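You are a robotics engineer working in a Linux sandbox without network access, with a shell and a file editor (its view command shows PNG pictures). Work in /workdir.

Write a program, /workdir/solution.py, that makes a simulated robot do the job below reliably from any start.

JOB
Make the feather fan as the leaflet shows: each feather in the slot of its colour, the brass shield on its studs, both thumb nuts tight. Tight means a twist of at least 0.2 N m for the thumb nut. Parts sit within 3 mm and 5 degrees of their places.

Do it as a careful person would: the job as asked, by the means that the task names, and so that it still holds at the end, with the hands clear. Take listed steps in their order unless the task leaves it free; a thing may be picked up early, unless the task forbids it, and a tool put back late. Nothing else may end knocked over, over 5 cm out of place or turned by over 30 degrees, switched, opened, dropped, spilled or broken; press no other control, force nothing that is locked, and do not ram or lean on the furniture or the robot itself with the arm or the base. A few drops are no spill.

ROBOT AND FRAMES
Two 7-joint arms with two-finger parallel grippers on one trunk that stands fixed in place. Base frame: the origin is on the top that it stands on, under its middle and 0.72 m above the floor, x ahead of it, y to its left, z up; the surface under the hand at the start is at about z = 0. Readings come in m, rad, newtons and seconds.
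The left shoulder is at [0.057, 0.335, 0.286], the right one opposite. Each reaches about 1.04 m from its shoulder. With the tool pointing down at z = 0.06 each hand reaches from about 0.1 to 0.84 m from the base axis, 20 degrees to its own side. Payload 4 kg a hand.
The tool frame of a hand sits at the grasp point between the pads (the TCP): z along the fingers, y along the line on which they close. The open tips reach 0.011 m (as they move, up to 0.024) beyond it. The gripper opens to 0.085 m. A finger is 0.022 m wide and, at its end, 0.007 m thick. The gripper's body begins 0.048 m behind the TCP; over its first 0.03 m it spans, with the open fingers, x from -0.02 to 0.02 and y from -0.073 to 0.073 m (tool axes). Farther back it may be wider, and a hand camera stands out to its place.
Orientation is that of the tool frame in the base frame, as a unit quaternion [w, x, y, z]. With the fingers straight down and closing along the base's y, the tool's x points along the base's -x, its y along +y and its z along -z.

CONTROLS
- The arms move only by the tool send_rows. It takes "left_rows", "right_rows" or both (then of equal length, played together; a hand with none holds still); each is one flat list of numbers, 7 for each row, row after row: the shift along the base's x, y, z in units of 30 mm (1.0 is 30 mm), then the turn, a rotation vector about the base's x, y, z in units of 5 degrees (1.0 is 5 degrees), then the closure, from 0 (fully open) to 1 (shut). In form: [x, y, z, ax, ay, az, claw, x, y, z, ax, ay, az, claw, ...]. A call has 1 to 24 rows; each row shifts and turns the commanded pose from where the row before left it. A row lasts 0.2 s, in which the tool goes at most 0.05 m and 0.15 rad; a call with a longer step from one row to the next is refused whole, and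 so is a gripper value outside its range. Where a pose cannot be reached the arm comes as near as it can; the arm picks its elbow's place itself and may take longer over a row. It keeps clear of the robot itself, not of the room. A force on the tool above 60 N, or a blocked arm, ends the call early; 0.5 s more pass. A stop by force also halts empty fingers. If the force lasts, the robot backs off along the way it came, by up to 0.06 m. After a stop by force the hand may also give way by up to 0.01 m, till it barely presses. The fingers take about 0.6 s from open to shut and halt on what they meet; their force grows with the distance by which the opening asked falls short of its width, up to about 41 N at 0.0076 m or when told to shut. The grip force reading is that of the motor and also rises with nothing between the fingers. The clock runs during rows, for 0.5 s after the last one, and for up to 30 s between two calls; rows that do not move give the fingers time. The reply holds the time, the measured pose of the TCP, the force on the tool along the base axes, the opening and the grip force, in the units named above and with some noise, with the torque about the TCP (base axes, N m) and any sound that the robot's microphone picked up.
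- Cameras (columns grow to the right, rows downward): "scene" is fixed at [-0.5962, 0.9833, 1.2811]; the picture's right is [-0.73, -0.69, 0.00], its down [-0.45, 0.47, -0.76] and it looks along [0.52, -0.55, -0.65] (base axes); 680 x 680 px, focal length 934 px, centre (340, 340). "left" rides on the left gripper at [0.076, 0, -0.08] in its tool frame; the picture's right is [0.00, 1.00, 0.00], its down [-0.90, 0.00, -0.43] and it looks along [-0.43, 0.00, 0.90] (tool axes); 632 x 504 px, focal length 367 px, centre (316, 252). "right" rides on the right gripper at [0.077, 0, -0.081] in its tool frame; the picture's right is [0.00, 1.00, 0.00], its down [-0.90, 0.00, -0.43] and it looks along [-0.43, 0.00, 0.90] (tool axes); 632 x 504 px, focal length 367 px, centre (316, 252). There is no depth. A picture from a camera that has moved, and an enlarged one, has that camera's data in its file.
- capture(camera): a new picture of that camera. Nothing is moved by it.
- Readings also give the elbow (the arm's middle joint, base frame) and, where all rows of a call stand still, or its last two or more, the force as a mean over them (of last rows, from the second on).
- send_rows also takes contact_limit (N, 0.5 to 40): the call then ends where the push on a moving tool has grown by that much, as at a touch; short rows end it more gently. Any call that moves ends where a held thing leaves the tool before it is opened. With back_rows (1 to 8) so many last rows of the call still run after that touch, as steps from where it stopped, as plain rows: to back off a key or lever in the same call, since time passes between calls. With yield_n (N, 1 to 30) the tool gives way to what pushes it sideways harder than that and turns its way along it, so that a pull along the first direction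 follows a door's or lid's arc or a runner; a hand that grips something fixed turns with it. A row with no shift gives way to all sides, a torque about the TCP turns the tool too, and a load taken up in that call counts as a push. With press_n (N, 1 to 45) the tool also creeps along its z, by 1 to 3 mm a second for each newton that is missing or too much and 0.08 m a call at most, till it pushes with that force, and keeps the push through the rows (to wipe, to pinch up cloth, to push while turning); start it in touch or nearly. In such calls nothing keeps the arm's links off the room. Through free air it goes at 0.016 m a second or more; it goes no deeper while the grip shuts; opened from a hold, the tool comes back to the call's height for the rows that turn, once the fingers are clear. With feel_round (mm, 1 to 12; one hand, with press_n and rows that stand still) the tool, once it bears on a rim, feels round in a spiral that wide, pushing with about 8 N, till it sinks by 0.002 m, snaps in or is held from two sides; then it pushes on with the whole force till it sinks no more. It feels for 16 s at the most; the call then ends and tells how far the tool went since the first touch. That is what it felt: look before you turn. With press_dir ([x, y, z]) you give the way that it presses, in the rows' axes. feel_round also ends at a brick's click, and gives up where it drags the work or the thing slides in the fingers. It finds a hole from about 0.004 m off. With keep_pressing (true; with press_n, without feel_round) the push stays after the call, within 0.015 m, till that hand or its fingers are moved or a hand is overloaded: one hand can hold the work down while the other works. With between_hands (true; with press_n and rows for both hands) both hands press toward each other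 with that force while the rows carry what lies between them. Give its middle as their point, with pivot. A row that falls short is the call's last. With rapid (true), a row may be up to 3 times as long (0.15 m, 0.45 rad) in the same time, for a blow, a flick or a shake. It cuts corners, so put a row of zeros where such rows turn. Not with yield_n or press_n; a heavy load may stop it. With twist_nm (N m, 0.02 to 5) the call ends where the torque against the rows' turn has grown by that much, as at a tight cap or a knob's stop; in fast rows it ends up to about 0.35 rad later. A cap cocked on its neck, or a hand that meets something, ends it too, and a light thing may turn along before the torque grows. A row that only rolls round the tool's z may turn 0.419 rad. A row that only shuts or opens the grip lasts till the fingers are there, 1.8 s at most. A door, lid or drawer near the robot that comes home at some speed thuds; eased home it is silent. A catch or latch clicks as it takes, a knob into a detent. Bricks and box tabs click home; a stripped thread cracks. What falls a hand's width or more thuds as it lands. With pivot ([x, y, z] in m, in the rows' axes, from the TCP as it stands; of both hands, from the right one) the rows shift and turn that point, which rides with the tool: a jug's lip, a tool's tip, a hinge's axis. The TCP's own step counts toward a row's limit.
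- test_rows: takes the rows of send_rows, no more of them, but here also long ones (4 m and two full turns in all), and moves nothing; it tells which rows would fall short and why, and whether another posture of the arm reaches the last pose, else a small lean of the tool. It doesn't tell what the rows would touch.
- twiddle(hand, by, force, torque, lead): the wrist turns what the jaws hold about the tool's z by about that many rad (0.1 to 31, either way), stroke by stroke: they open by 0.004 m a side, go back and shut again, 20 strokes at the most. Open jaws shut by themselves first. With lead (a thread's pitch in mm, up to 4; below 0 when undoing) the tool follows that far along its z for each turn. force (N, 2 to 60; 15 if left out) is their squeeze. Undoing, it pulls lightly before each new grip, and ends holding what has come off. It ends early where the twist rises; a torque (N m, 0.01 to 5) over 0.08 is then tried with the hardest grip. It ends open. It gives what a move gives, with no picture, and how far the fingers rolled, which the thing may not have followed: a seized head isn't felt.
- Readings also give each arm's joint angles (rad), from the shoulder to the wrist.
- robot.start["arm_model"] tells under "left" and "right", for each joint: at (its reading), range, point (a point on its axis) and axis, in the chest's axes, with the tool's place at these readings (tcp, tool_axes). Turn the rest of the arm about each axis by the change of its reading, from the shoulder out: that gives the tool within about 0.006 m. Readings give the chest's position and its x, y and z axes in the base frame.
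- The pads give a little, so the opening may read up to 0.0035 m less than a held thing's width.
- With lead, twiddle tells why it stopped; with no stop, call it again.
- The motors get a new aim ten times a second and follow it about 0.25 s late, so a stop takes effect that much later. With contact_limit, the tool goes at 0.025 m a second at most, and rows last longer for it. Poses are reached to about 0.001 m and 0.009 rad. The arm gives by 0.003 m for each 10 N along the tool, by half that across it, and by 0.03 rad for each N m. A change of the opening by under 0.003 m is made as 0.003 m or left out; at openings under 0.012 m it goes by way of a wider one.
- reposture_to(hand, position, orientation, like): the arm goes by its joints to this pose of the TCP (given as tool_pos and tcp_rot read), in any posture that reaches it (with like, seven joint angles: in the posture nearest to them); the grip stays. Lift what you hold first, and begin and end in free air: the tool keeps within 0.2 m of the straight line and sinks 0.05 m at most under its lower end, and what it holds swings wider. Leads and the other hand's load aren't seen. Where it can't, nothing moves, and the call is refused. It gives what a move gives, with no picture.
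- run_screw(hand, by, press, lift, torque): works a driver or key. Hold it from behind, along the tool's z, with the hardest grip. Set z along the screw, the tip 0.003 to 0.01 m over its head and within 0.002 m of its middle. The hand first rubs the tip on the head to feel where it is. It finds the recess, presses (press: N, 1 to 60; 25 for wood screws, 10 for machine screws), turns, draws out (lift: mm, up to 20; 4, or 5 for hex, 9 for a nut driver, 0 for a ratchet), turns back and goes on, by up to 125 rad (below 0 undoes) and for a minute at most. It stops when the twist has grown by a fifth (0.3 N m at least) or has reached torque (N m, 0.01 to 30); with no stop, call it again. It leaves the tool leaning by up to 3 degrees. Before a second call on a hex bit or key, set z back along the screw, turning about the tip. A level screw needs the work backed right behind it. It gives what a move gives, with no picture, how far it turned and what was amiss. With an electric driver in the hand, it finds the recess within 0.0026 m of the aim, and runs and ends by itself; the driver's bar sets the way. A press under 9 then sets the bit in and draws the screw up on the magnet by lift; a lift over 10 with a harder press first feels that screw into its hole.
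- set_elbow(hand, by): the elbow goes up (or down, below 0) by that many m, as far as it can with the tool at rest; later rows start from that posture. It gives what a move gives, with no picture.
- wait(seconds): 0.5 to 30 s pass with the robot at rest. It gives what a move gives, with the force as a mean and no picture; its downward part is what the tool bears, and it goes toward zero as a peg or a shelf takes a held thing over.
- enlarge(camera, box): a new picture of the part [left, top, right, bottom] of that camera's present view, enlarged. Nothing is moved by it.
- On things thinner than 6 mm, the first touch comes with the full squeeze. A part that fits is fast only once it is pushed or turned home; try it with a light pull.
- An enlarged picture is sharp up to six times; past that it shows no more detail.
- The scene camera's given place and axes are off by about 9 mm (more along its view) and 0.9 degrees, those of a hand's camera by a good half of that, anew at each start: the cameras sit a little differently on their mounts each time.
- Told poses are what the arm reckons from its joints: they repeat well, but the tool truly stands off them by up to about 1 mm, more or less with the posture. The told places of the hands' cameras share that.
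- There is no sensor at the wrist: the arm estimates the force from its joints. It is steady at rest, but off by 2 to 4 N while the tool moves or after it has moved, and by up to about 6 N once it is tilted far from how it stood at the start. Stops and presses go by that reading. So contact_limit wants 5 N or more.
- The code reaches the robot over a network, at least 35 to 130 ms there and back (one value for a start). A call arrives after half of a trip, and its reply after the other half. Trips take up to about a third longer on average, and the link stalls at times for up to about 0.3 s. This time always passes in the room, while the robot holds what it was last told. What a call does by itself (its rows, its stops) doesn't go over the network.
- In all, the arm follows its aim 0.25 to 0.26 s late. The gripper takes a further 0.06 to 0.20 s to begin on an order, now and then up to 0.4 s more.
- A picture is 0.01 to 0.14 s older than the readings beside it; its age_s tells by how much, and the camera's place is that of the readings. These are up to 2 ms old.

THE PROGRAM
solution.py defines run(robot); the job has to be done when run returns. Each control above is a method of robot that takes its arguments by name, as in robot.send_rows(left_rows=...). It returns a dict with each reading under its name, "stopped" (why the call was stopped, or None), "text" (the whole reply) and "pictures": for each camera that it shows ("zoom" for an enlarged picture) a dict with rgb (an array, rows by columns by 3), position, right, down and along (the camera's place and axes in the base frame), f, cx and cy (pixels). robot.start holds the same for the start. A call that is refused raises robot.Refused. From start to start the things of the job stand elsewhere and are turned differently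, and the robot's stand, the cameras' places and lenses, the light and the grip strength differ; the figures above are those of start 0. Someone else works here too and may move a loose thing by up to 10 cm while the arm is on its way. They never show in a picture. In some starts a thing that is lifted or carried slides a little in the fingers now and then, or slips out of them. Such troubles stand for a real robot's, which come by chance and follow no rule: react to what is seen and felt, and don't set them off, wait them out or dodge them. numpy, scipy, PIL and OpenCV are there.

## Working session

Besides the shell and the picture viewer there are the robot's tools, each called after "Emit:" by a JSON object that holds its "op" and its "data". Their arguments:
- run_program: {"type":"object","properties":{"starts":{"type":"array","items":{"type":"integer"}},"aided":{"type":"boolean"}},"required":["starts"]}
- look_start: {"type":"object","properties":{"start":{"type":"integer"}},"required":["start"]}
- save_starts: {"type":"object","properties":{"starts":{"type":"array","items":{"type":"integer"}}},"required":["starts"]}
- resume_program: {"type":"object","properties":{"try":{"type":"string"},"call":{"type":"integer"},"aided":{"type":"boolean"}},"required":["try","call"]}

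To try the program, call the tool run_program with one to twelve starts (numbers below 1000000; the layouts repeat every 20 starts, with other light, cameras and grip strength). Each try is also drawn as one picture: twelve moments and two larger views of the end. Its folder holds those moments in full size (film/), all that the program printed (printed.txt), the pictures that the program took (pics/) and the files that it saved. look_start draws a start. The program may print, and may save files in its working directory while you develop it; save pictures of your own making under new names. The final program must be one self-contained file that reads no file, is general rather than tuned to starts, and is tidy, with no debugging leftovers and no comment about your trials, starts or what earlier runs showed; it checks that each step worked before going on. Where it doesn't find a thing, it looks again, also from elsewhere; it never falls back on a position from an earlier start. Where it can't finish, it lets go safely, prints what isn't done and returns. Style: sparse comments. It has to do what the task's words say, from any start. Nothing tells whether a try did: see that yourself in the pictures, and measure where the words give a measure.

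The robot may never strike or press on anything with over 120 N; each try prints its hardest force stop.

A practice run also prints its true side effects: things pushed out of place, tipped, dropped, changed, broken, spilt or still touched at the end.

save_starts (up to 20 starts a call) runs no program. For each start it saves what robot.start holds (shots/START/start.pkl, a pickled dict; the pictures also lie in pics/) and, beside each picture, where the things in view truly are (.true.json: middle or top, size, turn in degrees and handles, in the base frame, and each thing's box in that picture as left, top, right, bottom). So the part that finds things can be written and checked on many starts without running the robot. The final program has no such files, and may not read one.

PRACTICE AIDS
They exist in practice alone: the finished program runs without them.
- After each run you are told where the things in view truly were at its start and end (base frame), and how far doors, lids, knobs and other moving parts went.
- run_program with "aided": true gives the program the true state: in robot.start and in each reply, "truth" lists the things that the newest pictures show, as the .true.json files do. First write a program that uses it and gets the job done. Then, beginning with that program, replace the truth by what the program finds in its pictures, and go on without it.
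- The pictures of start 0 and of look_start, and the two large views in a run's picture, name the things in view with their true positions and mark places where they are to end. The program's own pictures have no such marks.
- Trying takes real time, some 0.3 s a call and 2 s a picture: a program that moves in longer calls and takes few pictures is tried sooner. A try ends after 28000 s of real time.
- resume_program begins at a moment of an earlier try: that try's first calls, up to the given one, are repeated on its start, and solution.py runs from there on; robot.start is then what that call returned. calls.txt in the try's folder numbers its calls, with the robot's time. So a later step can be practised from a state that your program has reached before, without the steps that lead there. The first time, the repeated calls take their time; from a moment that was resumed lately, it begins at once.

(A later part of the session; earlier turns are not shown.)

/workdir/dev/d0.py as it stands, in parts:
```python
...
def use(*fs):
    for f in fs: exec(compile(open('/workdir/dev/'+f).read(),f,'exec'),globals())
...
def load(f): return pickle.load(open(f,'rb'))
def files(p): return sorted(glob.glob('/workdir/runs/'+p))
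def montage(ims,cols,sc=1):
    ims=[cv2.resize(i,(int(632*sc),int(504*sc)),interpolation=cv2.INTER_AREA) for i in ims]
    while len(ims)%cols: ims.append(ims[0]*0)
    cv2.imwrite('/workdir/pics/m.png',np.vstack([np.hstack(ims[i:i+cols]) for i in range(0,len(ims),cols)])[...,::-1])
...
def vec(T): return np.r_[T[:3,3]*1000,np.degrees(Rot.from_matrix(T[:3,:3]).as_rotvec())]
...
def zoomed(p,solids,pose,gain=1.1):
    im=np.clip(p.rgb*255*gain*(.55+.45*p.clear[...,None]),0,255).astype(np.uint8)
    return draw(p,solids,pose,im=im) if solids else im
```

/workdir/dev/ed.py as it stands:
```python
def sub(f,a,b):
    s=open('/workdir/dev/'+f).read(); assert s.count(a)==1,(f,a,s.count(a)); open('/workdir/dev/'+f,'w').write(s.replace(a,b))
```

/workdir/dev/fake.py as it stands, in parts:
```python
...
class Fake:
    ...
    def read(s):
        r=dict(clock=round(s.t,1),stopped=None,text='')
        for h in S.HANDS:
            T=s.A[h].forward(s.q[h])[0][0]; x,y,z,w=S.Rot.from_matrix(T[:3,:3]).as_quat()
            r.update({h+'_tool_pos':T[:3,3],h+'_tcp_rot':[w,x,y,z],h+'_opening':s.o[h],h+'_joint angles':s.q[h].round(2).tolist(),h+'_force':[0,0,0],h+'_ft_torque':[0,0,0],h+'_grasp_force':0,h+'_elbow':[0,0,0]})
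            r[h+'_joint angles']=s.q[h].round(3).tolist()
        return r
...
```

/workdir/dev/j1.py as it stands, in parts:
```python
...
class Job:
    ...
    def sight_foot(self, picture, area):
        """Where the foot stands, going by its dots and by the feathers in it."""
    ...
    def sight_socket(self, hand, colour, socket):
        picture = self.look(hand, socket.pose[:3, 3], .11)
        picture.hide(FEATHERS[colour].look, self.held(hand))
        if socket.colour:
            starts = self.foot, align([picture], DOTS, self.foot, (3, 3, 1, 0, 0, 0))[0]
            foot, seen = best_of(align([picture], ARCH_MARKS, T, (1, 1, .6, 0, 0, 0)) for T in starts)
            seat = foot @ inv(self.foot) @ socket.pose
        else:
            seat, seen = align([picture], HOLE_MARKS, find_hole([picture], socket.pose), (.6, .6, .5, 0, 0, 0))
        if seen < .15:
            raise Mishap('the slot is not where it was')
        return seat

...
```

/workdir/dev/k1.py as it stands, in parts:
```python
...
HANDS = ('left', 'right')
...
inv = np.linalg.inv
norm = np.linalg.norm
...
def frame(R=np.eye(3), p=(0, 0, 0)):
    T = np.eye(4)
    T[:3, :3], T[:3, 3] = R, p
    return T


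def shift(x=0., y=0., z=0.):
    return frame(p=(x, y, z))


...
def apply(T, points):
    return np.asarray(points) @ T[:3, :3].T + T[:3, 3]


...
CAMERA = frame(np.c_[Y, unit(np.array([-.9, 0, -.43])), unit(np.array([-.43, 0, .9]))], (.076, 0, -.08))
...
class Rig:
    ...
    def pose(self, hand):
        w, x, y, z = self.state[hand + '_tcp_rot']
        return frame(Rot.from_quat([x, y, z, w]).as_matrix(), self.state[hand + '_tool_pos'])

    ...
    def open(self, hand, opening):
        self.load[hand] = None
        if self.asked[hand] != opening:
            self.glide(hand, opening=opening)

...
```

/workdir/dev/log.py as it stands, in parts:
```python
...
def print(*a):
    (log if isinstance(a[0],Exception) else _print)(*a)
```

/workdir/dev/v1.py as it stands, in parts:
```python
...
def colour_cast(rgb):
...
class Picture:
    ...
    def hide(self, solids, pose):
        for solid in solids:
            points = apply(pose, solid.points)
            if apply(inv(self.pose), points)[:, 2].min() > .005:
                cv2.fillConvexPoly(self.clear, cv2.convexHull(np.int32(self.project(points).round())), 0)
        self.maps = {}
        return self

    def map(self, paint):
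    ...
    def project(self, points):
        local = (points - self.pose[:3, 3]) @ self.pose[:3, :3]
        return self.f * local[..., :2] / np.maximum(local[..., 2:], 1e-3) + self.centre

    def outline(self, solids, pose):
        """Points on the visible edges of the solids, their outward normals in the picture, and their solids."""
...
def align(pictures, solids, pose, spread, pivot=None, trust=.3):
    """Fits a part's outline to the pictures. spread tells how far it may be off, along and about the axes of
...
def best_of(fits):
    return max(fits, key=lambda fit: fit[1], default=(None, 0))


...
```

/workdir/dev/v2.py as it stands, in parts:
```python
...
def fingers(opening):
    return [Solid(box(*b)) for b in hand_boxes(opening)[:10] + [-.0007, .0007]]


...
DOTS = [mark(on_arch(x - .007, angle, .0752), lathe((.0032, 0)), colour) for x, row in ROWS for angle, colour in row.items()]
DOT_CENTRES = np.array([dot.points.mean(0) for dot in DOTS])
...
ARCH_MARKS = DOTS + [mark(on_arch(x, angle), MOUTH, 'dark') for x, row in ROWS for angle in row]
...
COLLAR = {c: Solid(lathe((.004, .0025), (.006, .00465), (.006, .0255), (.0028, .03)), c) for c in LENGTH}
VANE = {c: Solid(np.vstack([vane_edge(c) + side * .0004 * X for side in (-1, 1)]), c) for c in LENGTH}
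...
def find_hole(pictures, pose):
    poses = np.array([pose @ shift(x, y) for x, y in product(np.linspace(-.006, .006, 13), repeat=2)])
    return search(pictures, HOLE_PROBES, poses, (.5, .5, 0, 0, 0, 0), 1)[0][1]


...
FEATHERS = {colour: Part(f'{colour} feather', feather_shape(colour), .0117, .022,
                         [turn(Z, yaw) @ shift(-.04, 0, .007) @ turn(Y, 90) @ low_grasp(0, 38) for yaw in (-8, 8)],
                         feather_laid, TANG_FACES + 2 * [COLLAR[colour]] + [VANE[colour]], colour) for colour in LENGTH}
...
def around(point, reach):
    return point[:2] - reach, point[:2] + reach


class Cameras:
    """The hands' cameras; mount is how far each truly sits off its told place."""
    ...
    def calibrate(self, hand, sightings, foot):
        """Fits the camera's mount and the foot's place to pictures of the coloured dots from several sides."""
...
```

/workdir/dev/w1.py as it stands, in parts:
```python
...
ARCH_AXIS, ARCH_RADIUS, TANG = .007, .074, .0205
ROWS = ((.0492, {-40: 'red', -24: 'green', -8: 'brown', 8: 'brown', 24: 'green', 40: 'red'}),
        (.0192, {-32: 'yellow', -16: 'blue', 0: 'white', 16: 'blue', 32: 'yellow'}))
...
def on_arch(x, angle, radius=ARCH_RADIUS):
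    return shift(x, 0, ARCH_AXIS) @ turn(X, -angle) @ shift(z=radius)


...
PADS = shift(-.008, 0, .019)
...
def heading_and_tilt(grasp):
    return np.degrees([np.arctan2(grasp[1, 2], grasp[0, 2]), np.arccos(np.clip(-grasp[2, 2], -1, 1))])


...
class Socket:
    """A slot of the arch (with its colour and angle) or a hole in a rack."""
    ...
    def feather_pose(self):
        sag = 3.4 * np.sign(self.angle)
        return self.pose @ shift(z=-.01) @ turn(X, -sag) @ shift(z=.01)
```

View /workdir/pics/m.png

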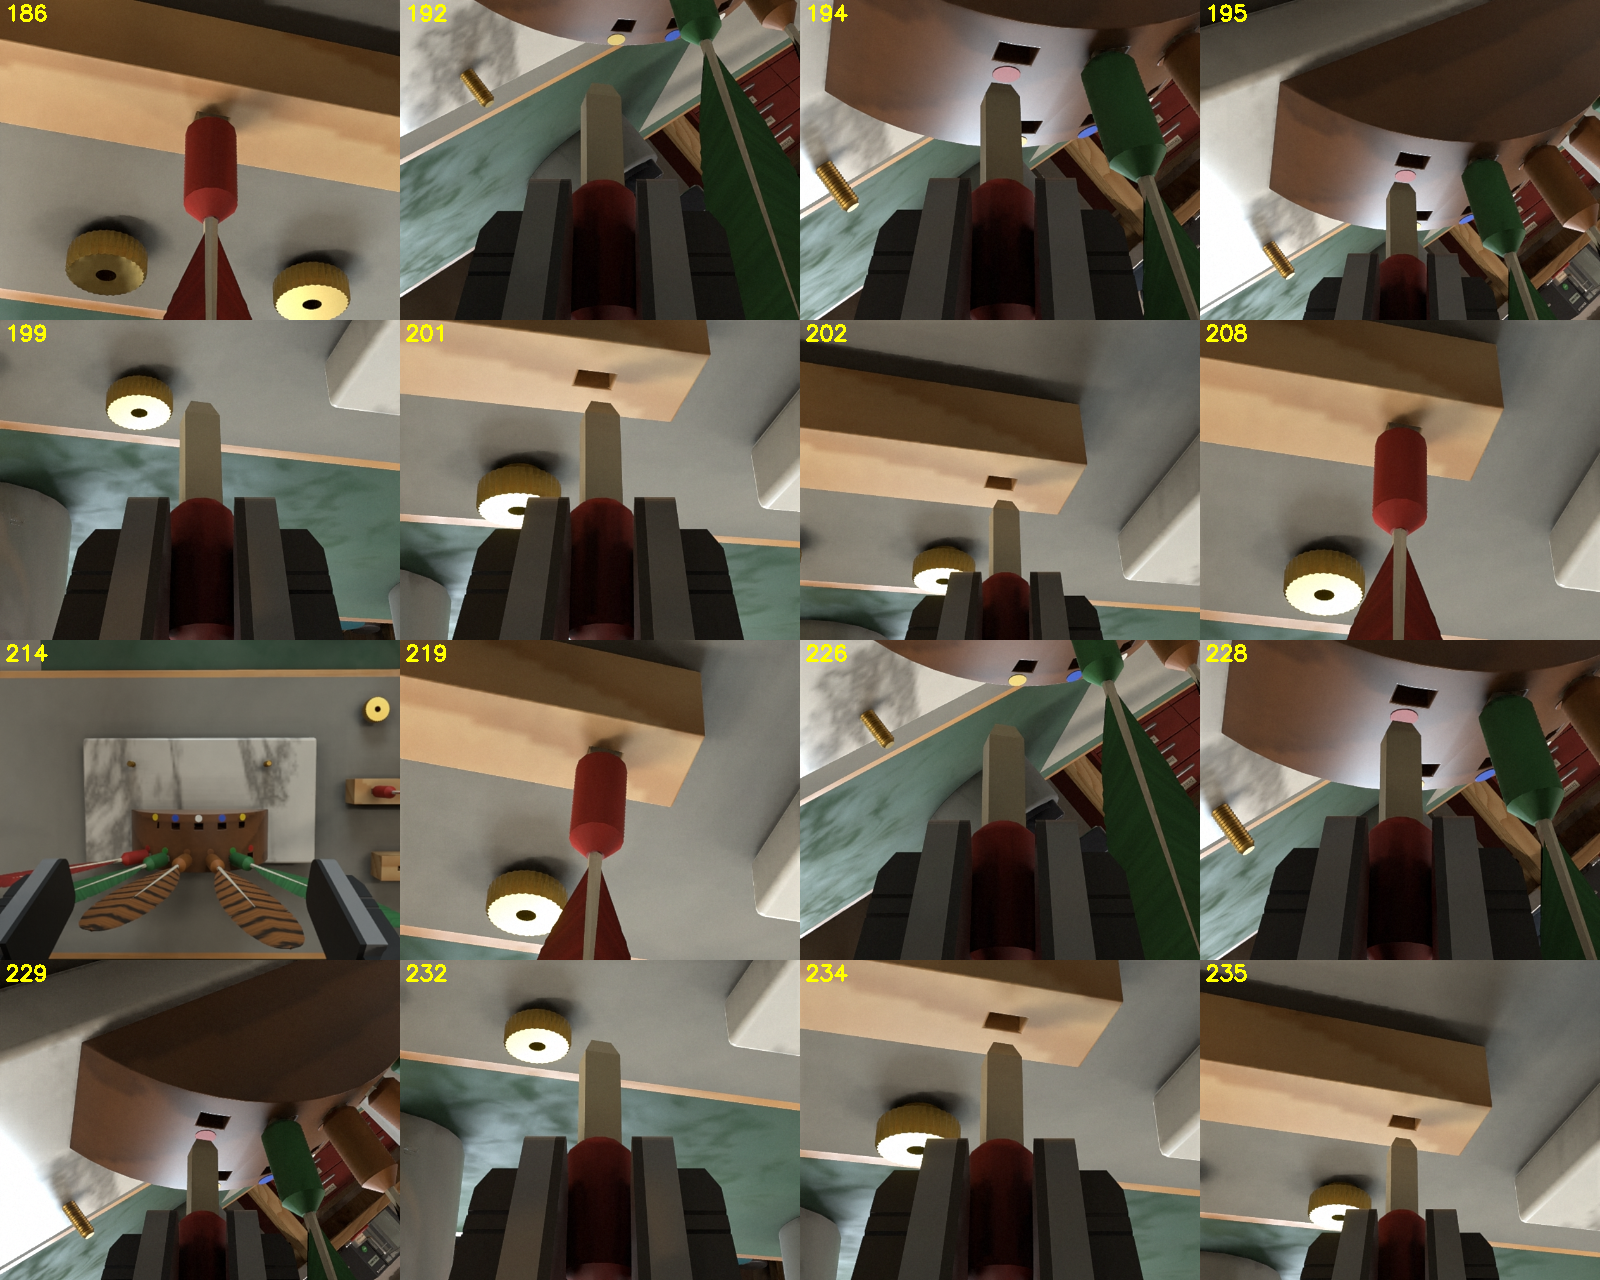

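```bash
cd /workdir/dev; cat d0.py; cat ../runs/029_start208/pics/195_zoom.json; cat log.py | head -120
```

```text
import os; os.environ['OMP_NUM_THREADS']='1';os.environ['OPENBLAS_NUM_THREADS']='1'
import pickle,glob,sys,time
def use(*fs):
    for f in fs: exec(compile(open('/workdir/dev/'+f).read(),f,'exec'),globals())
use('k1.py','w1.py')
np.set_printoptions(precision=3,suppress=True,linewidth=200)
def load(f): return pickle.load(open(f,'rb'))
def files(p): return sorted(glob.glob('/workdir/runs/'+p))
def montage(ims,cols,sc=1):
    ims=[cv2.resize(i,(int(632*sc),int(504*sc)),interpolation=cv2.INTER_AREA) for i in ims]
    while len(ims)%cols: ims.append(ims[0]*0)
    cv2.imwrite('/workdir/pics/m.png',np.vstack([np.hstack(ims[i:i+cols]) for i in range(0,len(ims),cols)])[...,::-1])
use('v1.py','v2.py')
from functools import cache
@cache
def cast_of(d,h):
    fs=sorted(glob.glob(d+'/shot_*survey_'+h+'.pkl')) or sorted(glob.glob(d+'/shot_*lying*.pkl'))
    return colour_cast(load(fs[0])['pic']['rgb'])
def pic(f,mount=np.eye(4)):
    s=load(f); h=s['cam']; T=s['tool'][h]
    p=Picture(s['pic'],h,mount,cast_of(os.path.dirname(f),h)).hide(fingers(s['opening'][h]),T); p.s=s; p.tool=T; return p
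def draw(p,solids,pose,col=(0,255,255),im=None,gain=1.4):
    im=np.clip(p.rgb*255*gain,0,255).astype(np.uint8) if im is None else im
    for u in p.project(p.outline(solids,pose)[0]): cv2.circle(im,tuple((u*16).astype(int)),20,col,-1,cv2.LINE_AA,4)
    return im
def vec(T): return np.r_[T[:3,3]*1000,np.degrees(Rot.from_matrix(T[:3,:3]).as_rotvec())]
def rec(f):
    r=load(f); ps=[]
    for d in r['ps']:
        p=Picture.__new__(Picture); p.rgb=np.float32(cv2.imdecode(d['jpg'],1))/220; p.clear=cv2.imdecode(d['clear'],0); p.maps={}
        for k in ('pose','told','f','centre','hand'): setattr(p,k,d[k])
        ps.append(p)
    r['ps']=ps; r['solids']=[Solid(*s) for s in r['solids']]; r['f']=f; return r
def show(rs,cols=4,sc=.6,gain=1.1):
    ims=[]
    for r in rs:
        for p in r['ps'][:3]:
            im=np.clip(p.rgb*255*gain*(.55+.45*p.clear[...,None]),0,255).astype(np.uint8)
            im=draw(p,r['solids'],r['out'],im=im); cv2.putText(im,'%s %s %.2f'%(r['f'][20:].replace('.pkl','').replace('tart',''),r['who'][:14],r['seen']),(4,22),0,.7,(255,255,0),2); ims.append(im)
    montage(ims,cols,sc)
def recs(run,*ns): return [rec('/workdir/runs/%s/a%04d.pkl'%(run,n)) for n in ns]
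import json
def survey_pics(run):
    """the six survey pictures of a run, with the mounts from its log"""
    import re
    line=[l for l in open('/workdir/runs/%s/log.txt'%run) if 'SURVEY' in l][0]
    ms=[np.array([float(v) for v in a.split(',')]) for a in re.findall(r'array\(\[([^\]]*)\]\)',line)[:2]]
    M={h:nudge(np.r_[m[:3]/1000,np.radians(m[3:])]) for h,m in zip(HANDS,ms)}; ps=[]; cast={}
    for f in [f for f in files(run+'/pics/*.png') if '000_' not in f][:6]:
        d=json.load(open(f[:-3]+'json')); d['rgb']=cv2.imread(f)[...,::-1]; h=f[:-4].split('_')[-1]
        cast.setdefault(h,colour_cast(d['rgb'])); p=Picture(d,h,M[h],cast[h]); p.hide(fingers(.085),p.told@inv(CAMERA)); ps.append(p)
    return ps
def hsv_at(p,pts):
    i=p.pixels(pts); ok=p.clear[i]>0
    if ok.sum()<len(pts)/2: return None
    return np.median(cv2.cvtColor(p.rgb[i][ok][None],cv2.COLOR_RGB2HSV)[0],0).round(2).tolist()
def zoomed(p,solids,pose,gain=1.1):
    im=np.clip(p.rgb*255*gain*(.55+.45*p.clear[...,None]),0,255).astype(np.uint8)
    return draw(p,solids,pose,im=im) if solids else im
{"position": [0.4774, 0.2178, 0.1085], "right": [0.2726, -0.7265, 0.6307], "down": [-0.5394, 0.4275, 0.7255], "along": [-0.7967, -0.538, -0.2754], "f": 825.6, "cx": 335.1, "cy": 276.7, "age_s": 0.036}

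# ======== dev only
import pickle, time, sys, os, traceback
np.set_printoptions(precision=1, suppress=True, linewidth=220)
LOG=open('log.txt','w',buffering=1); T0=time.time(); DEV=dict(n=0,truth=[],job=None,calls=0)
def clock(): return DEV['job'].rig.state['clock'] if DEV['job'] else 0
import builtins
def log(*a): builtins.print('%6.1f'%clock(),*a,file=LOG)
def vec(T): return np.r_[T[:3,3]*1000,np.degrees(Rot.from_matrix(T[:3,:3]).as_rotvec())]
def callers():
    f=sys._getframe(2); out=[]
    while f and len(out)<2:
        if not f.f_code.co_name.startswith(('<','w_')): out.append(f.f_code.co_name)
        f=f.f_back
    return '<'.join(out)
_align=align
def align(pictures,solids,pose,spread,pivot=None,trust=.3):
    out,seen=_align(pictures,solids,pose,spread,pivot,trust); who=callers(); DEV['n']+=1
    P=pose if pivot is None else pivot
    if who.startswith('sight_tang') and spread[0]==2 or who.startswith('pin_down'): DEV['n']-=1; return out,seen
    log('   align %d'%DEV['n'],who,'%.2f'%seen,vec(inv(P)@out@inv(pose)@P))
    keep(pictures,solids,pose,spread,pivot,out,seen,who); return out,seen
def keep(pictures,solids,pose,spread,pivot,out,seen,who):
    ps=[dict(jpg=cv2.imencode('.jpg',np.uint8(np.clip(p.rgb*220,0,255)),[1,96])[1],clear=cv2.imencode('.png',p.clear)[1],pose=p.pose,told=p.told,f=p.f,centre=p.centre,hand=p.hand) for p in pictures]
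    pickle.dump(dict(ps=ps,solids=[(s.points,s.paint,s.facing) for s in solids],pose=pose,spread=spread,pivot=pivot,out=out,seen=seen,who=who,truth=DEV['truth']),open('a%04d.pkl'%DEV['n'],'wb'))
_pin=pin_down
def pin_down(pictures,probes,solids,starts,spread):
    out,seen=_pin(pictures,probes,solids,starts,spread); DEV['n']+=1; who=callers(); log('   align %d'%DEV['n'],who,'%.2f'%seen,vec(out)); keep(pictures,solids,starts[0],spread,None,out,seen,who); return out,seen
_search=search
def search(pictures,probes,poses,spread,n):
    r=_search(pictures,probes,poses,spread,n); callers().startswith('pin_down') or log('   search',callers(),probes[0][1],[('%.2f'%s,*vec(T)[:3].round().astype(int).tolist()) for s,T in r]); return r
_share=share
def share(pictures,points,paint):
    r=_share(pictures,points,paint)
    if np.ndim(r)==0: log('   share %.2f'%r,paint)
    return r
class Spy:
    def __init__(s,r): s.r=r; s.start=r.start; s.Refused=r.Refused
    def __getattr__(s,name):
        def w_call(**k):
            DEV['calls']+=1
            try: r=getattr(s.r,name)(**k)
            except s.r.Refused as e:
                log('   REFUSED',name,e,np.round(k.get('like',0),2).tolist(),DEV['job'].rig.joints(k['hand']).round(2).tolist() if 'hand' in k else ''); raise
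            if r.get('pictures') and r.get('truth'): DEV['truth']=r['truth']
            if r.get('stopped'):
                h=k.get('hand') or ('left' if 'left_rows' in k else 'right')
                log('   stop',{a:b for a,b in k.items() if a in('contact_limit','twist_nm','feel_round')},r['stopped'][:18 if 'contact_limit' in k else 90],'F',r[h+'_force'],'o',r[h+'_opening'])
            return r
        return w_call
def wrap(cls,name,before=None,after=None):
    f=getattr(cls,name)
    def w_f(self,*a,**k):
        if before: before(self,*a,**k)
        try: r=f(self,*a,**k)
        except Mishap as e:
            if not getattr(e,'told',0): e.told=1; log('MISHAP',name,e,[self.rig.opening(h) for h in HANDS] if hasattr(self,'rig') else '')
            raise
        if after: after(self,r,*a,**k)
        return r
    setattr(cls,name,w_f)
def where(s): return s.angle if s.colour else (s.pose[:2,3]*1000).round().tolist()
def off_truth(colour,T):
    c=apply(T,[0,0,(LENGTH[colour]-TANG)/2]); ts=[t for t in DEV['truth'] if t['name']==colour+' feather']
    if not ts: return 'unseen'
    t=min(ts,key=lambda t:norm(t['centre']-c)); return 'true-est %s yaw %s tilt %s'%(T[:3,:3].T@(t['centre']-c)*1000,t.get('yaw'),t.get('tilt'))
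def gr(G): z=G[:3,2]; return int(round(np.degrees(np.arctan2(z[1],z[0])))),int(round(np.degrees(np.arccos(-z[2]))))
wrap(Job,'transfer',lambda j,s,t,h,g:log('##',s.holds,where(s),'->',where(t),h,gr(g),'call',DEV['calls'],'real %d'%(time.time()-T0)))
wrap(Job,'sight_socket',None,lambda j,r,h,c,s:log('   held',off_truth(c,j.held(h)),'o',j.rig.opening(h)))
wrap(Job,'insert',None,lambda j,r,h,c,s:log('   IN u=%.1f'%((inv(r)@j.held(h))[2,3]*1000)))
wrap(Job,'deliver',None,lambda j,r,h,c,s,g:log('   DONE',off_truth(c,s.pose)))
wrap(Job,'survey',None,lambda j,r:log('SURVEY foot',vec(j.foot),[vec(j.cameras.mount[h]) for h in HANDS],[(s.holds,*where(s)) for s in j.holes],vec(j.holes[0].pose),{k:[vec(T) for T in v] for k,v in j.loose.items()}))
wrap(Job,'examine',None,lambda j,r,c,p,s:log('   examined',None if r is None else (vec(r),off_truth(c,r))))
wrap(Rig,'seize',None,lambda g,r,h,c,p,G:log('   seized',h,gr(inv(g.load[h].pose)),g.opening(h),g.state[h+'_grasp_force']))
wrap(Job,'fetch',None,lambda j,r,k,*a:log('   fetched',k.name,r[0],gr(r[1]),j.rig.opening(r[0])))
wrap(Job,'sight_nut',None,lambda j,r,h,a:log('   nut gap %.1f'%(r*1000),[(t['centre'],t.get('yaw'),t.get('tilt')) for t in DEV['truth'] if 'nut' in t['name'] and norm(t['centre'][:2]-a[:2,3])<.03]))
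wrap(Job,'feel_round',None,lambda j,r,h:log('   felt',vec(j.held(h))))
wrap(Job,'rock',lambda j,h,s:log('   rock from %.1f'%((inv(s)@j.held(h))[2,3]*1000)),lambda j,r,h,s:log('   rocked to %.1f'%((inv(s)@j.held(h))[2,3]*1000),j.rig.state[h+'_force']))
for nm in 'recover pick_up push redraw let_go set_down follow_foot follow_board shelve fit_shield start_nut tighten fill'.split():
    wrap(Job,nm,lambda j,*a,nm=nm:log('#',nm,'call',DEV['calls'],'real %d'%(time.time()-T0)))
wrap(Job,'adopt',None,lambda j,r,*a:log('   adopt',r))
wrap(Job,'release',None,lambda j,r,h,*a:log('   released',j.rig.asked[h]))
for nm in 'draw sight_racked sight_seated go'.split(): wrap(Job,nm)
_route=Rig.route
def w_route(self,hand,goal,world):
    r=_route(self,hand,goal,world)
    if self.load[hand] or r is None:
        qs=None if r is None else np.vstack([self.joints(hand),r])
        if r is None: log('   route',hand,None); return r
        P=np.vstack([self.arms[hand].forward(np.linspace(a,b,12))[0][:,:3,3] for a,b in zip(qs,qs[1:])])
        log('   route',hand,len(r),'%.2f m'%norm(np.diff(P,axis=0),axis=1).sum(),'%.1f rad'%np.abs(np.diff(qs,axis=0)).max(1).sum(),'x %.2f-%.2f z<%.2f'%(P[:,0].min(),P[:,0].max(),P[:,2].max()),'q6 %.1f %.1f'%(qs[0,5],qs[-1,5]))
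    return r
Rig.route=w_route
_init=Job.__init__
def w_init(self,robot): _init(self,robot); DEV['job']=self
Job.__init__=w_init
_run=run
def final(robot):
    j=DEV['job']; truth={}
    for cam in ('scene',)+HANDS:
        for t in robot.capture(camera=cam).get('truth') or []: truth[t['name'],tuple(t['centre'])]=t
    DEV['truth']=list(truth.values())
    for s in j.slots: log('END',s.angle,s.colour,off_truth(s.colour,s.pose))
    log('END',[(t['name'],t['centre'],t.get('yaw'),t.get('tilt')) for t in truth.values() if 'feather' not in t['name'] or 'leaflet' in t['name']])
def run(robot):
    log(os.getcwd()); robot=Spy(robot)
    try: (globals().get('experiment') or _run)(robot); final(robot)
    except Exception: log(traceback.format_exc()); print(traceback.format_exc()[-400:])
    log('real %d'%(time.time()-T0))
_print=print
def print(*a):
    (log if isinstance(a[0],Exception) else _print)(*a)
```

```bash
cd /workdir/dev; cat > u0.py <<'E'
"""offline helpers for runs of the final build (no log)"""
exec(open('/workdir/dev/d0.py').read()); use('j0.py','j1.py')
def raw(run,n):
    f=files('%s/pics/%03d_*.png'%(run,n))[0]; d=json.load(open(f[:-3]+'json')); d['rgb']=cv2.imread(f)[...,::-1]; return d
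@cache
def setup(run):
    fs=[f for f in files(run+'/pics/*.png') if '000_' not in f]; cast={}
    for f in fs[:6]: cast.setdefault(f[:-4].split('_')[-1],colour_cast(cv2.imread(f)[...,::-1]))
    zs=[int(os.path.basename(f)[:3]) for f in fs if 'zoom' in f][:8]; C=Cameras(None); foot=shift(.31,.085); J=Job.__new__(Job); J.slots=[]; J.foot=foot
    for h,ns in (('left',zs[:4]),('right',zs[4:])):
        ss=[]
        for n in ns:
            p=Picture(raw(run,n),h,np.eye(4),cast[h]); p.hide(fingers(.085),p.told@inv(CAMERA)); pose,seen=J.sight_foot(p,around(np.array([.337,.085]),.08))
            if seen>.3: ss.append((p,p.project(apply(pose,DOT_CENTRES))))
        foot=C.calibrate(h,ss,foot)
    return C.mount,cast,foot
def P(run,n,h,opening=.012,masks=10):
    M,cast,foot=setup(run); p=Picture(raw(run,n),h,M[h],cast[h]); p.tool=p.told@inv(CAMERA); return p.hide(fingers(opening)[:masks],p.tool)
E
cat > c82.py <<'E'
exec(open('u0.py').read())
run='029_start208'; M,cast,foot=setup(run); print(vec(foot),[vec(M[h]) for h in HANDS])
rows=[Socket(foot@on_arch(x,a),c,a,c) for x,row in ROWS[:1] for a,c in row.items()]; ims=[]
for n in (195,229):
    p=P(run,n,'left')
    for s in rows[:-1]: p.hide([COLLAR[s.holds],VANE[s.holds]],s.feather_pose())
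    p.hide(FEATHERS['red'].look,rows[-1].pose@shift(z=TANG+.006))
    a=align([p],DOTS,foot,(3,3,1,0,0,0)); print('dots',vec(a[0]),a[1])
    for T in (foot,a[0]):
        b=align([p],ARCH_MARKS,T,(1,1,.6,0,0,0)); print(n,vec(b[0]),b[1],Counter(p.outline(ARCH_MARKS,b[0])[2].tolist())); ims.append(zoomed(p,ARCH_MARKS,b[0]))
montage(ims,2,1)
E
python c82.py
```

```text
[309.85   86.193   0.      0.      0.      0.082] [array([ 4.931, -0.197,  6.347,  0.341, -0.498,  0.619]), array([ 4.434,  0.563,  1.148, -0.188,  0.094, -0.288])]
dots [309.045  87.227  -0.105   0.      0.      0.082] 0.058128327
195 [310.64   85.542  -0.108   0.      0.      0.082] 0.1302748 Counter({16: 19, 14: 16, 15: 13, 5: 8, 9: 6, 21: 5, 20: 4, 3: 3})
195 [309.144  87.275  -0.231   0.      0.      0.082] 0.07608212 Counter({16: 19, 14: 15, 15: 12, 19: 9, 5: 8, 9: 8, 20: 7, 3: 6, 4: 3, 21: 2})
dots [308.541  87.375   0.247   0.      0.      0.082] 0.07594444
229 [310.247  85.725  -0.386   0.      0.      0.082] 0.121551774 Counter({16: 19, 14: 16, 15: 14, 19: 11, 5: 8, 9: 6, 3: 5, 21: 5, 20: 4})
229 [308.224  87.404   0.582   0.      0.      0.082] 0.07287299 Counter({16: 19, 14: 11, 9: 9, 15: 7, 20: 7, 3: 6, 5: 5, 4: 3, 21: 2})
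```

View /workdir/pics/m.png

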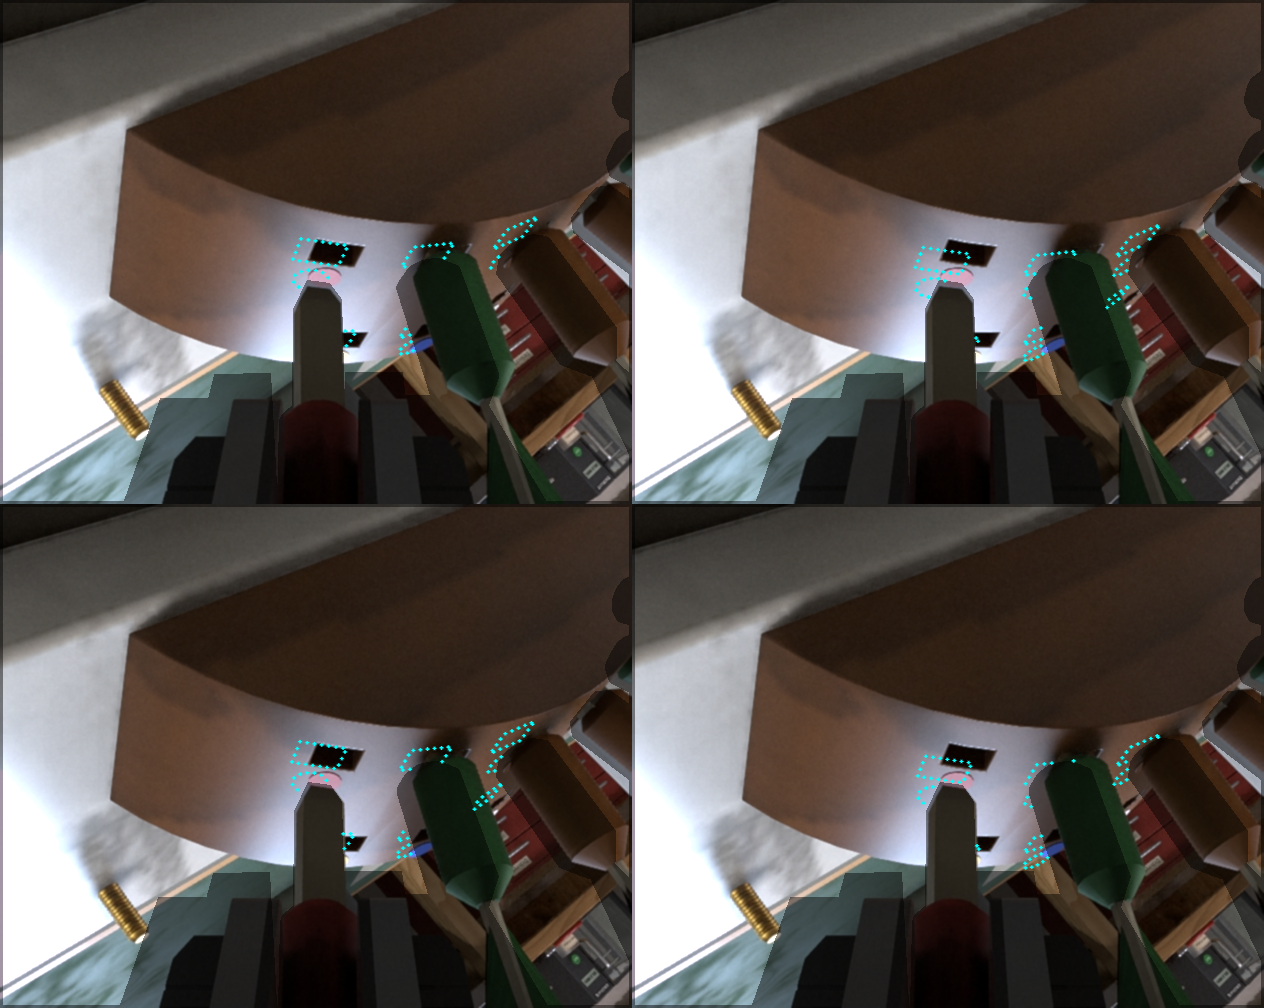

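```bash
cd /workdir/dev; cat > c83.py <<'E'
exec(open('u0.py').read())
import re
def old(p,foot,sock): return best_of(align([p],ARCH_MARKS,T,(1,1,.6,0,0,0)) for T in (foot,align([p],DOTS,foot,(3,3,1,0,0,0))[0]))
def new(p,foot,sock): return align([p],ARCH_MARKS,find_hole([p],sock)@inv(sock)@foot,(1,1,.6,0,0,0))
if sys.argv[1]=='208':
    run='029_start208'; M,cast,foot=setup(run)
    rows=[Socket(foot@on_arch(x,a),c,a,c) for x,row in ROWS[:1] for a,c in row.items()]; ims=[]
    for n in (195,229):
        p=P(run,n,'left')
        for s in rows[:-1]: p.hide([COLLAR[s.holds],VANE[s.holds]],s.feather_pose())
        p.hide(FEATHERS['red'].look,rows[-1].pose@shift(z=TANG+.006))
        b=new(p,foot,rows[-1].pose); print(n,vec(b[0]),b[1]); ims.append(zoomed(p,ARCH_MARKS,b[0]))
    montage(ims,2,1)
else:
  out=[]
  for d in files('02[578]_*')[int(sys.argv[1])::2]:
    run=os.path.basename(d)
    ns=[int(m[1]) for l in open(d+'/log.txt') if (m:=re.match(r' *[\d.]+ +align (\d+) sight_socket',l))]
    for n in ns:
        r=load(d+'/a%04d.pkl'%n)
        if len(r['solids'])!=11: continue
        r=rec(d+'/a%04d.pkl'%n); p=r['ps'][0]; foot=r['pose']
        socks=[(a,foot@on_arch(x,a)) for x,row in ROWS for a in row]; tool=p.told@inv(CAMERA)
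        a,sock=min(socks,key=lambda s:norm(apply(s[1],(TANG+.025)*Z)-apply(tool,PADS[:3,3])))
        o,w=old(p,foot,sock),new(p,foot,sock); diff=(inv(o[0]@inv(foot)@sock)@w[0]@inv(foot)@sock)[:3,3]*1000
        out.append((run,n,a,o[1],w[1],diff,(inv(sock)@o[0]@inv(foot)@sock)[:3,3]*1000))
  pickle.dump(out,open('/tmp/c83_%s.pkl'%sys.argv[1],'wb'))
E
python c83.py 208; (timeout 550 python c83.py 0 &  timeout 550 python c83.py 1; wait)
```

```text
195 [311.587  83.941   2.     -0.      0.      0.082] 0.2855256
229 [311.07   83.909   2.011  -0.      0.      0.082] 0.29624018
```

```bash
cd /workdir/dev; python - <<'E'
import pickle,numpy as np
np.set_printoptions(precision=1,suppress=True)
o=pickle.load(open('/tmp/c83_0.pkl','rb'))+pickle.load(open('/tmp/c83_1.pkl','rb'))
print(len(o),'old seen pct',np.percentile([r[3] for r in o],[0,1,5,25,50]).round(2).tolist())
for r in o:
    if r[4]>r[3] and np.linalg.norm(r[5])>.6 or r[3]<.25: print(r[0],r[1],r[2],'%.2f %.2f'%r[3:5],r[5],r[6])
print(sum(r[4]>r[3] for r in o))
E
```

```text
292 old seen pct [0.22, 0.25, 0.27, 0.31, 0.33]
025_start67 88 8 0.33 0.34 [-0.8 -0.2 -0.4] [-1.8  1.   0.4]
025_start71 24 -40 0.22 0.23 [ 0.2 -0.5 -0.4] [ 2.7 -0.6 -0.1]
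025_start71 33 -24 0.26 0.27 [-0.4 -0.4 -0.3] [ 0.5 -1.4  0.2]
025_start71 51 8 0.25 0.26 [-1.  -0.4 -0.5] [ 0.9 -1.8  0.2]
025_start71 69 40 0.28 0.29 [0.5 0.2 0.4] [ 0.6 -1.3 -0.4]
025_start73 187 24 0.43 0.43 [-0.2 -0.6 -0.3] [-1.2 -0.2  0. ]
025_start73 196 40 0.31 0.33 [-0.6 -0.2 -0.5] [-0.9  0.1  0.3]
027_start92 51 8 0.35 0.35 [-0.7 -0.1 -0.4] [-0.8  0.8  0.1]
027_start96 23 -40 0.28 0.28 [ 0.1 -1.2 -0.5] [ 0.8 -1.  -0.3]
028_start113 170 40 0.38 0.41 [-0.6 -0.3 -0.4] [-1.8 -1.9  0.6]
025_start68 33 -24 0.33 0.33 [-0.6  0.  -0.4] [-1.8 -0.3 -0.2]
025_start68 42 -8 0.31 0.31 [-1.8 -0.2 -0.9] [-1.  -0.1  0.1]
025_start68 60 24 0.36 0.36 [-0.3 -0.9 -0.5] [-0.8 -0.2  0.2]
025_start70 33 -24 0.37 0.39 [-0.7 -0.  -0.5] [-1.6  0.5  0.3]
025_start70 51 8 0.31 0.32 [-1.1 -0.3 -0.6] [-1.9  0.1  0.4]
025_start70 56 8 0.32 0.33 [-0.6 -0.1 -0.3] [-1.8  0.3  0.4]
025_start70 74 40 0.32 0.32 [-1.5 -0.3 -1. ] [-1.2  0.4  1. ]
025_start78 47 -24 0.29 0.29 [-1.3 -0.1 -0.9] [-2.9  0.2  0.7]
025_start78 79 24 0.33 0.36 [-0.8 -1.6 -0.9] [-2.  -0.9  0.8]
025_start78 88 40 0.30 0.33 [-1.8 -0.4 -0.9] [-1.2  0.4  0.6]
027_start101 33 -24 0.38 0.39 [-0.5 -0.  -0.3] [-1.2 -0.6  0.1]
027_start101 75 24 0.37 0.37 [-0.2 -0.7 -0.3] [-0.5  0.5  0.2]
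027_start91 69 40 0.33 0.33 [-1.  -0.2 -0.6] [-1.5  0.6  0.1]
027_start93 42 -8 0.25 0.26 [-0.7  0.1 -0.5] [-0.9  0.9  0.3]
027_start93 69 40 0.32 0.34 [-1.3 -0.3 -0.8] [-1.1  0.4  0.7]
027_start93 74 40 0.31 0.33 [-1.  -0.2 -0.7] [-0.8  0.2  0.4]
027_start97 106 -24 0.27 0.27 [-1.7 -0.  -0.6] [-0.9 -0.2  0.5]
027_start97 111 -24 0.26 0.28 [-2.2  0.1 -0.8] [-0.8 -0.4  0.7]
027_start99 24 -40 0.22 0.22 [ 0.4 -2.1 -1.6] [ 1.  -1.   0.6]
027_start99 69 40 0.36 0.37 [1.2 0.5 1. ] [ 1.  -2.6 -1. ]
028_start112 33 -24 0.38 0.39 [0.8 0.3 0.6] [ 1.7  0.9 -0.2]
028_start112 60 24 0.35 0.36 [0.3 1.  0.6] [-1.   1.  -0.9]
62
```

View /workdir/pics/m.png

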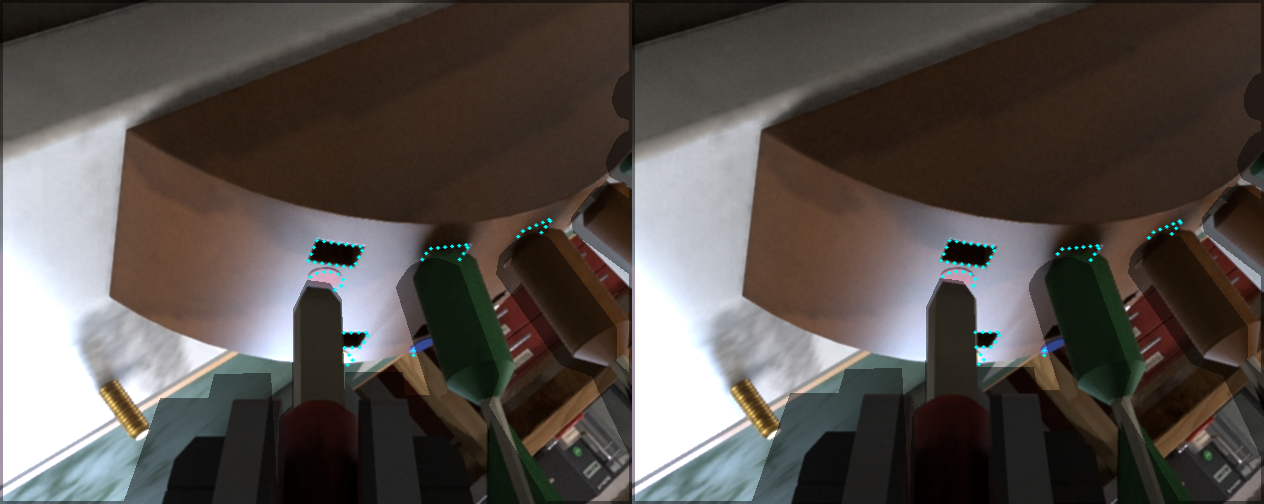

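```bash
cd /workdir/dev; python - <<'E'
from ed import sub
sub('j1.py',"""            starts = self.foot, align([picture], DOTS, self.foot, (3, 3, 1, 0, 0, 0))[0]
            foot, seen = best_of(align([picture], ARCH_MARKS, T, (1, 1, .6, 0, 0, 0)) for T in starts)
""","""            fit = lambda foot: align([picture], ARCH_MARKS, foot, (1, 1, .6, 0, 0, 0))
            foot, seen = best_of([fit(self.foot), fit(align([picture], DOTS, self.foot, (3, 3, 1, 0, 0, 0))[0])])
            if seen < .22:
                # Glare can wash the dots out; the slot's mouth stays dark.
                foot, seen = best_of([(foot, seen), fit(find_hole([picture], socket.pose) @ inv(socket.pose) @ self.foot)])
""")
E
cat > c84.py <<'E'
"""where the tool stood for each zoom picture: c84.py RUN [from to]"""
exec(open('u0.py').read())
run=sys.argv[1]; a,b=map(int,sys.argv[2:4]) if len(sys.argv)>2 else (0,9999); last=None
for f in files(run+'/pics/*.json'):
    n=int(os.path.basename(f)[:3]) if os.path.basename(f)[3]=='_' else int(os.path.basename(f)[:4])
    if not a<=n<=b or n==0: continue
    d=json.load(open(f)); T=frame(Rot.from_matrix(np.c_[d['right'],d['down'],d['along']]).as_matrix(),d['position'])@inv(CAMERA)
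    s='%s h%d t%d'%((T[:3,3]*1000).round().astype(int).tolist(),*heading_and_tilt(T))
    print(os.path.basename(f)[:-5],s,end=' | ')
E
python c84.py 029_start208 186 600 | tr '|' '\n' | awk 'NR%1==0' | grep -E "\[3[0-9][0-9], 1[0-9][0-9], " | tr '\n' '|'
```

```text
 194_zoom [375, 176, 104] h-125 t55 | 195_zoom [375, 176, 104] h-125 t55 | 228_zoom [376, 176, 104] h-125 t55 | 229_zoom [376, 177, 104] h-125 t55 | 262_zoom [375, 176, 105] h-124 t55 | 263_zoom [375, 177, 105] h-124 t55 | 294_zoom [376, 177, 103] h-128 t58 | 295_zoom [376, 177, 103] h-128 t58 | 329_zoom [376, 177, 105] h-124 t55 | 330_zoom [376, 177, 105] h-124 t55 | 362_zoom [377, 177, 105] h-125 t56 | 363_zoom [377, 177, 105] h-125 t56 | 401_zoom [377, 176, 104] h-125 t55 | 402_zoom [377, 177, 104] h-125 t54 | 433_zoom [375, 177, 104] h-124 t55 | 434_zoom [375, 177, 104] h-124 t55 | 465_zoom [376, 177, 104] h-125 t55 | 466_zoom [377, 177, 104] h-125 t55 | 498_zoom [376, 176, 104] h-125 t55 | 499_zoom [376, 176, 104] h-125 t55 | 530_zoom [376, 176, 105] h-125 t55 | 531_zoom [376, 176, 105] h-125 t55 | 562_zoom [375, 176, 104] h-124 t56 | 563_zoom [375, 176, 104] h-124 t56 | 594_zoom [376, 176, 103] h-125 t55 | 595_zoom [376, 176, 103] h-125 t55 |
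```

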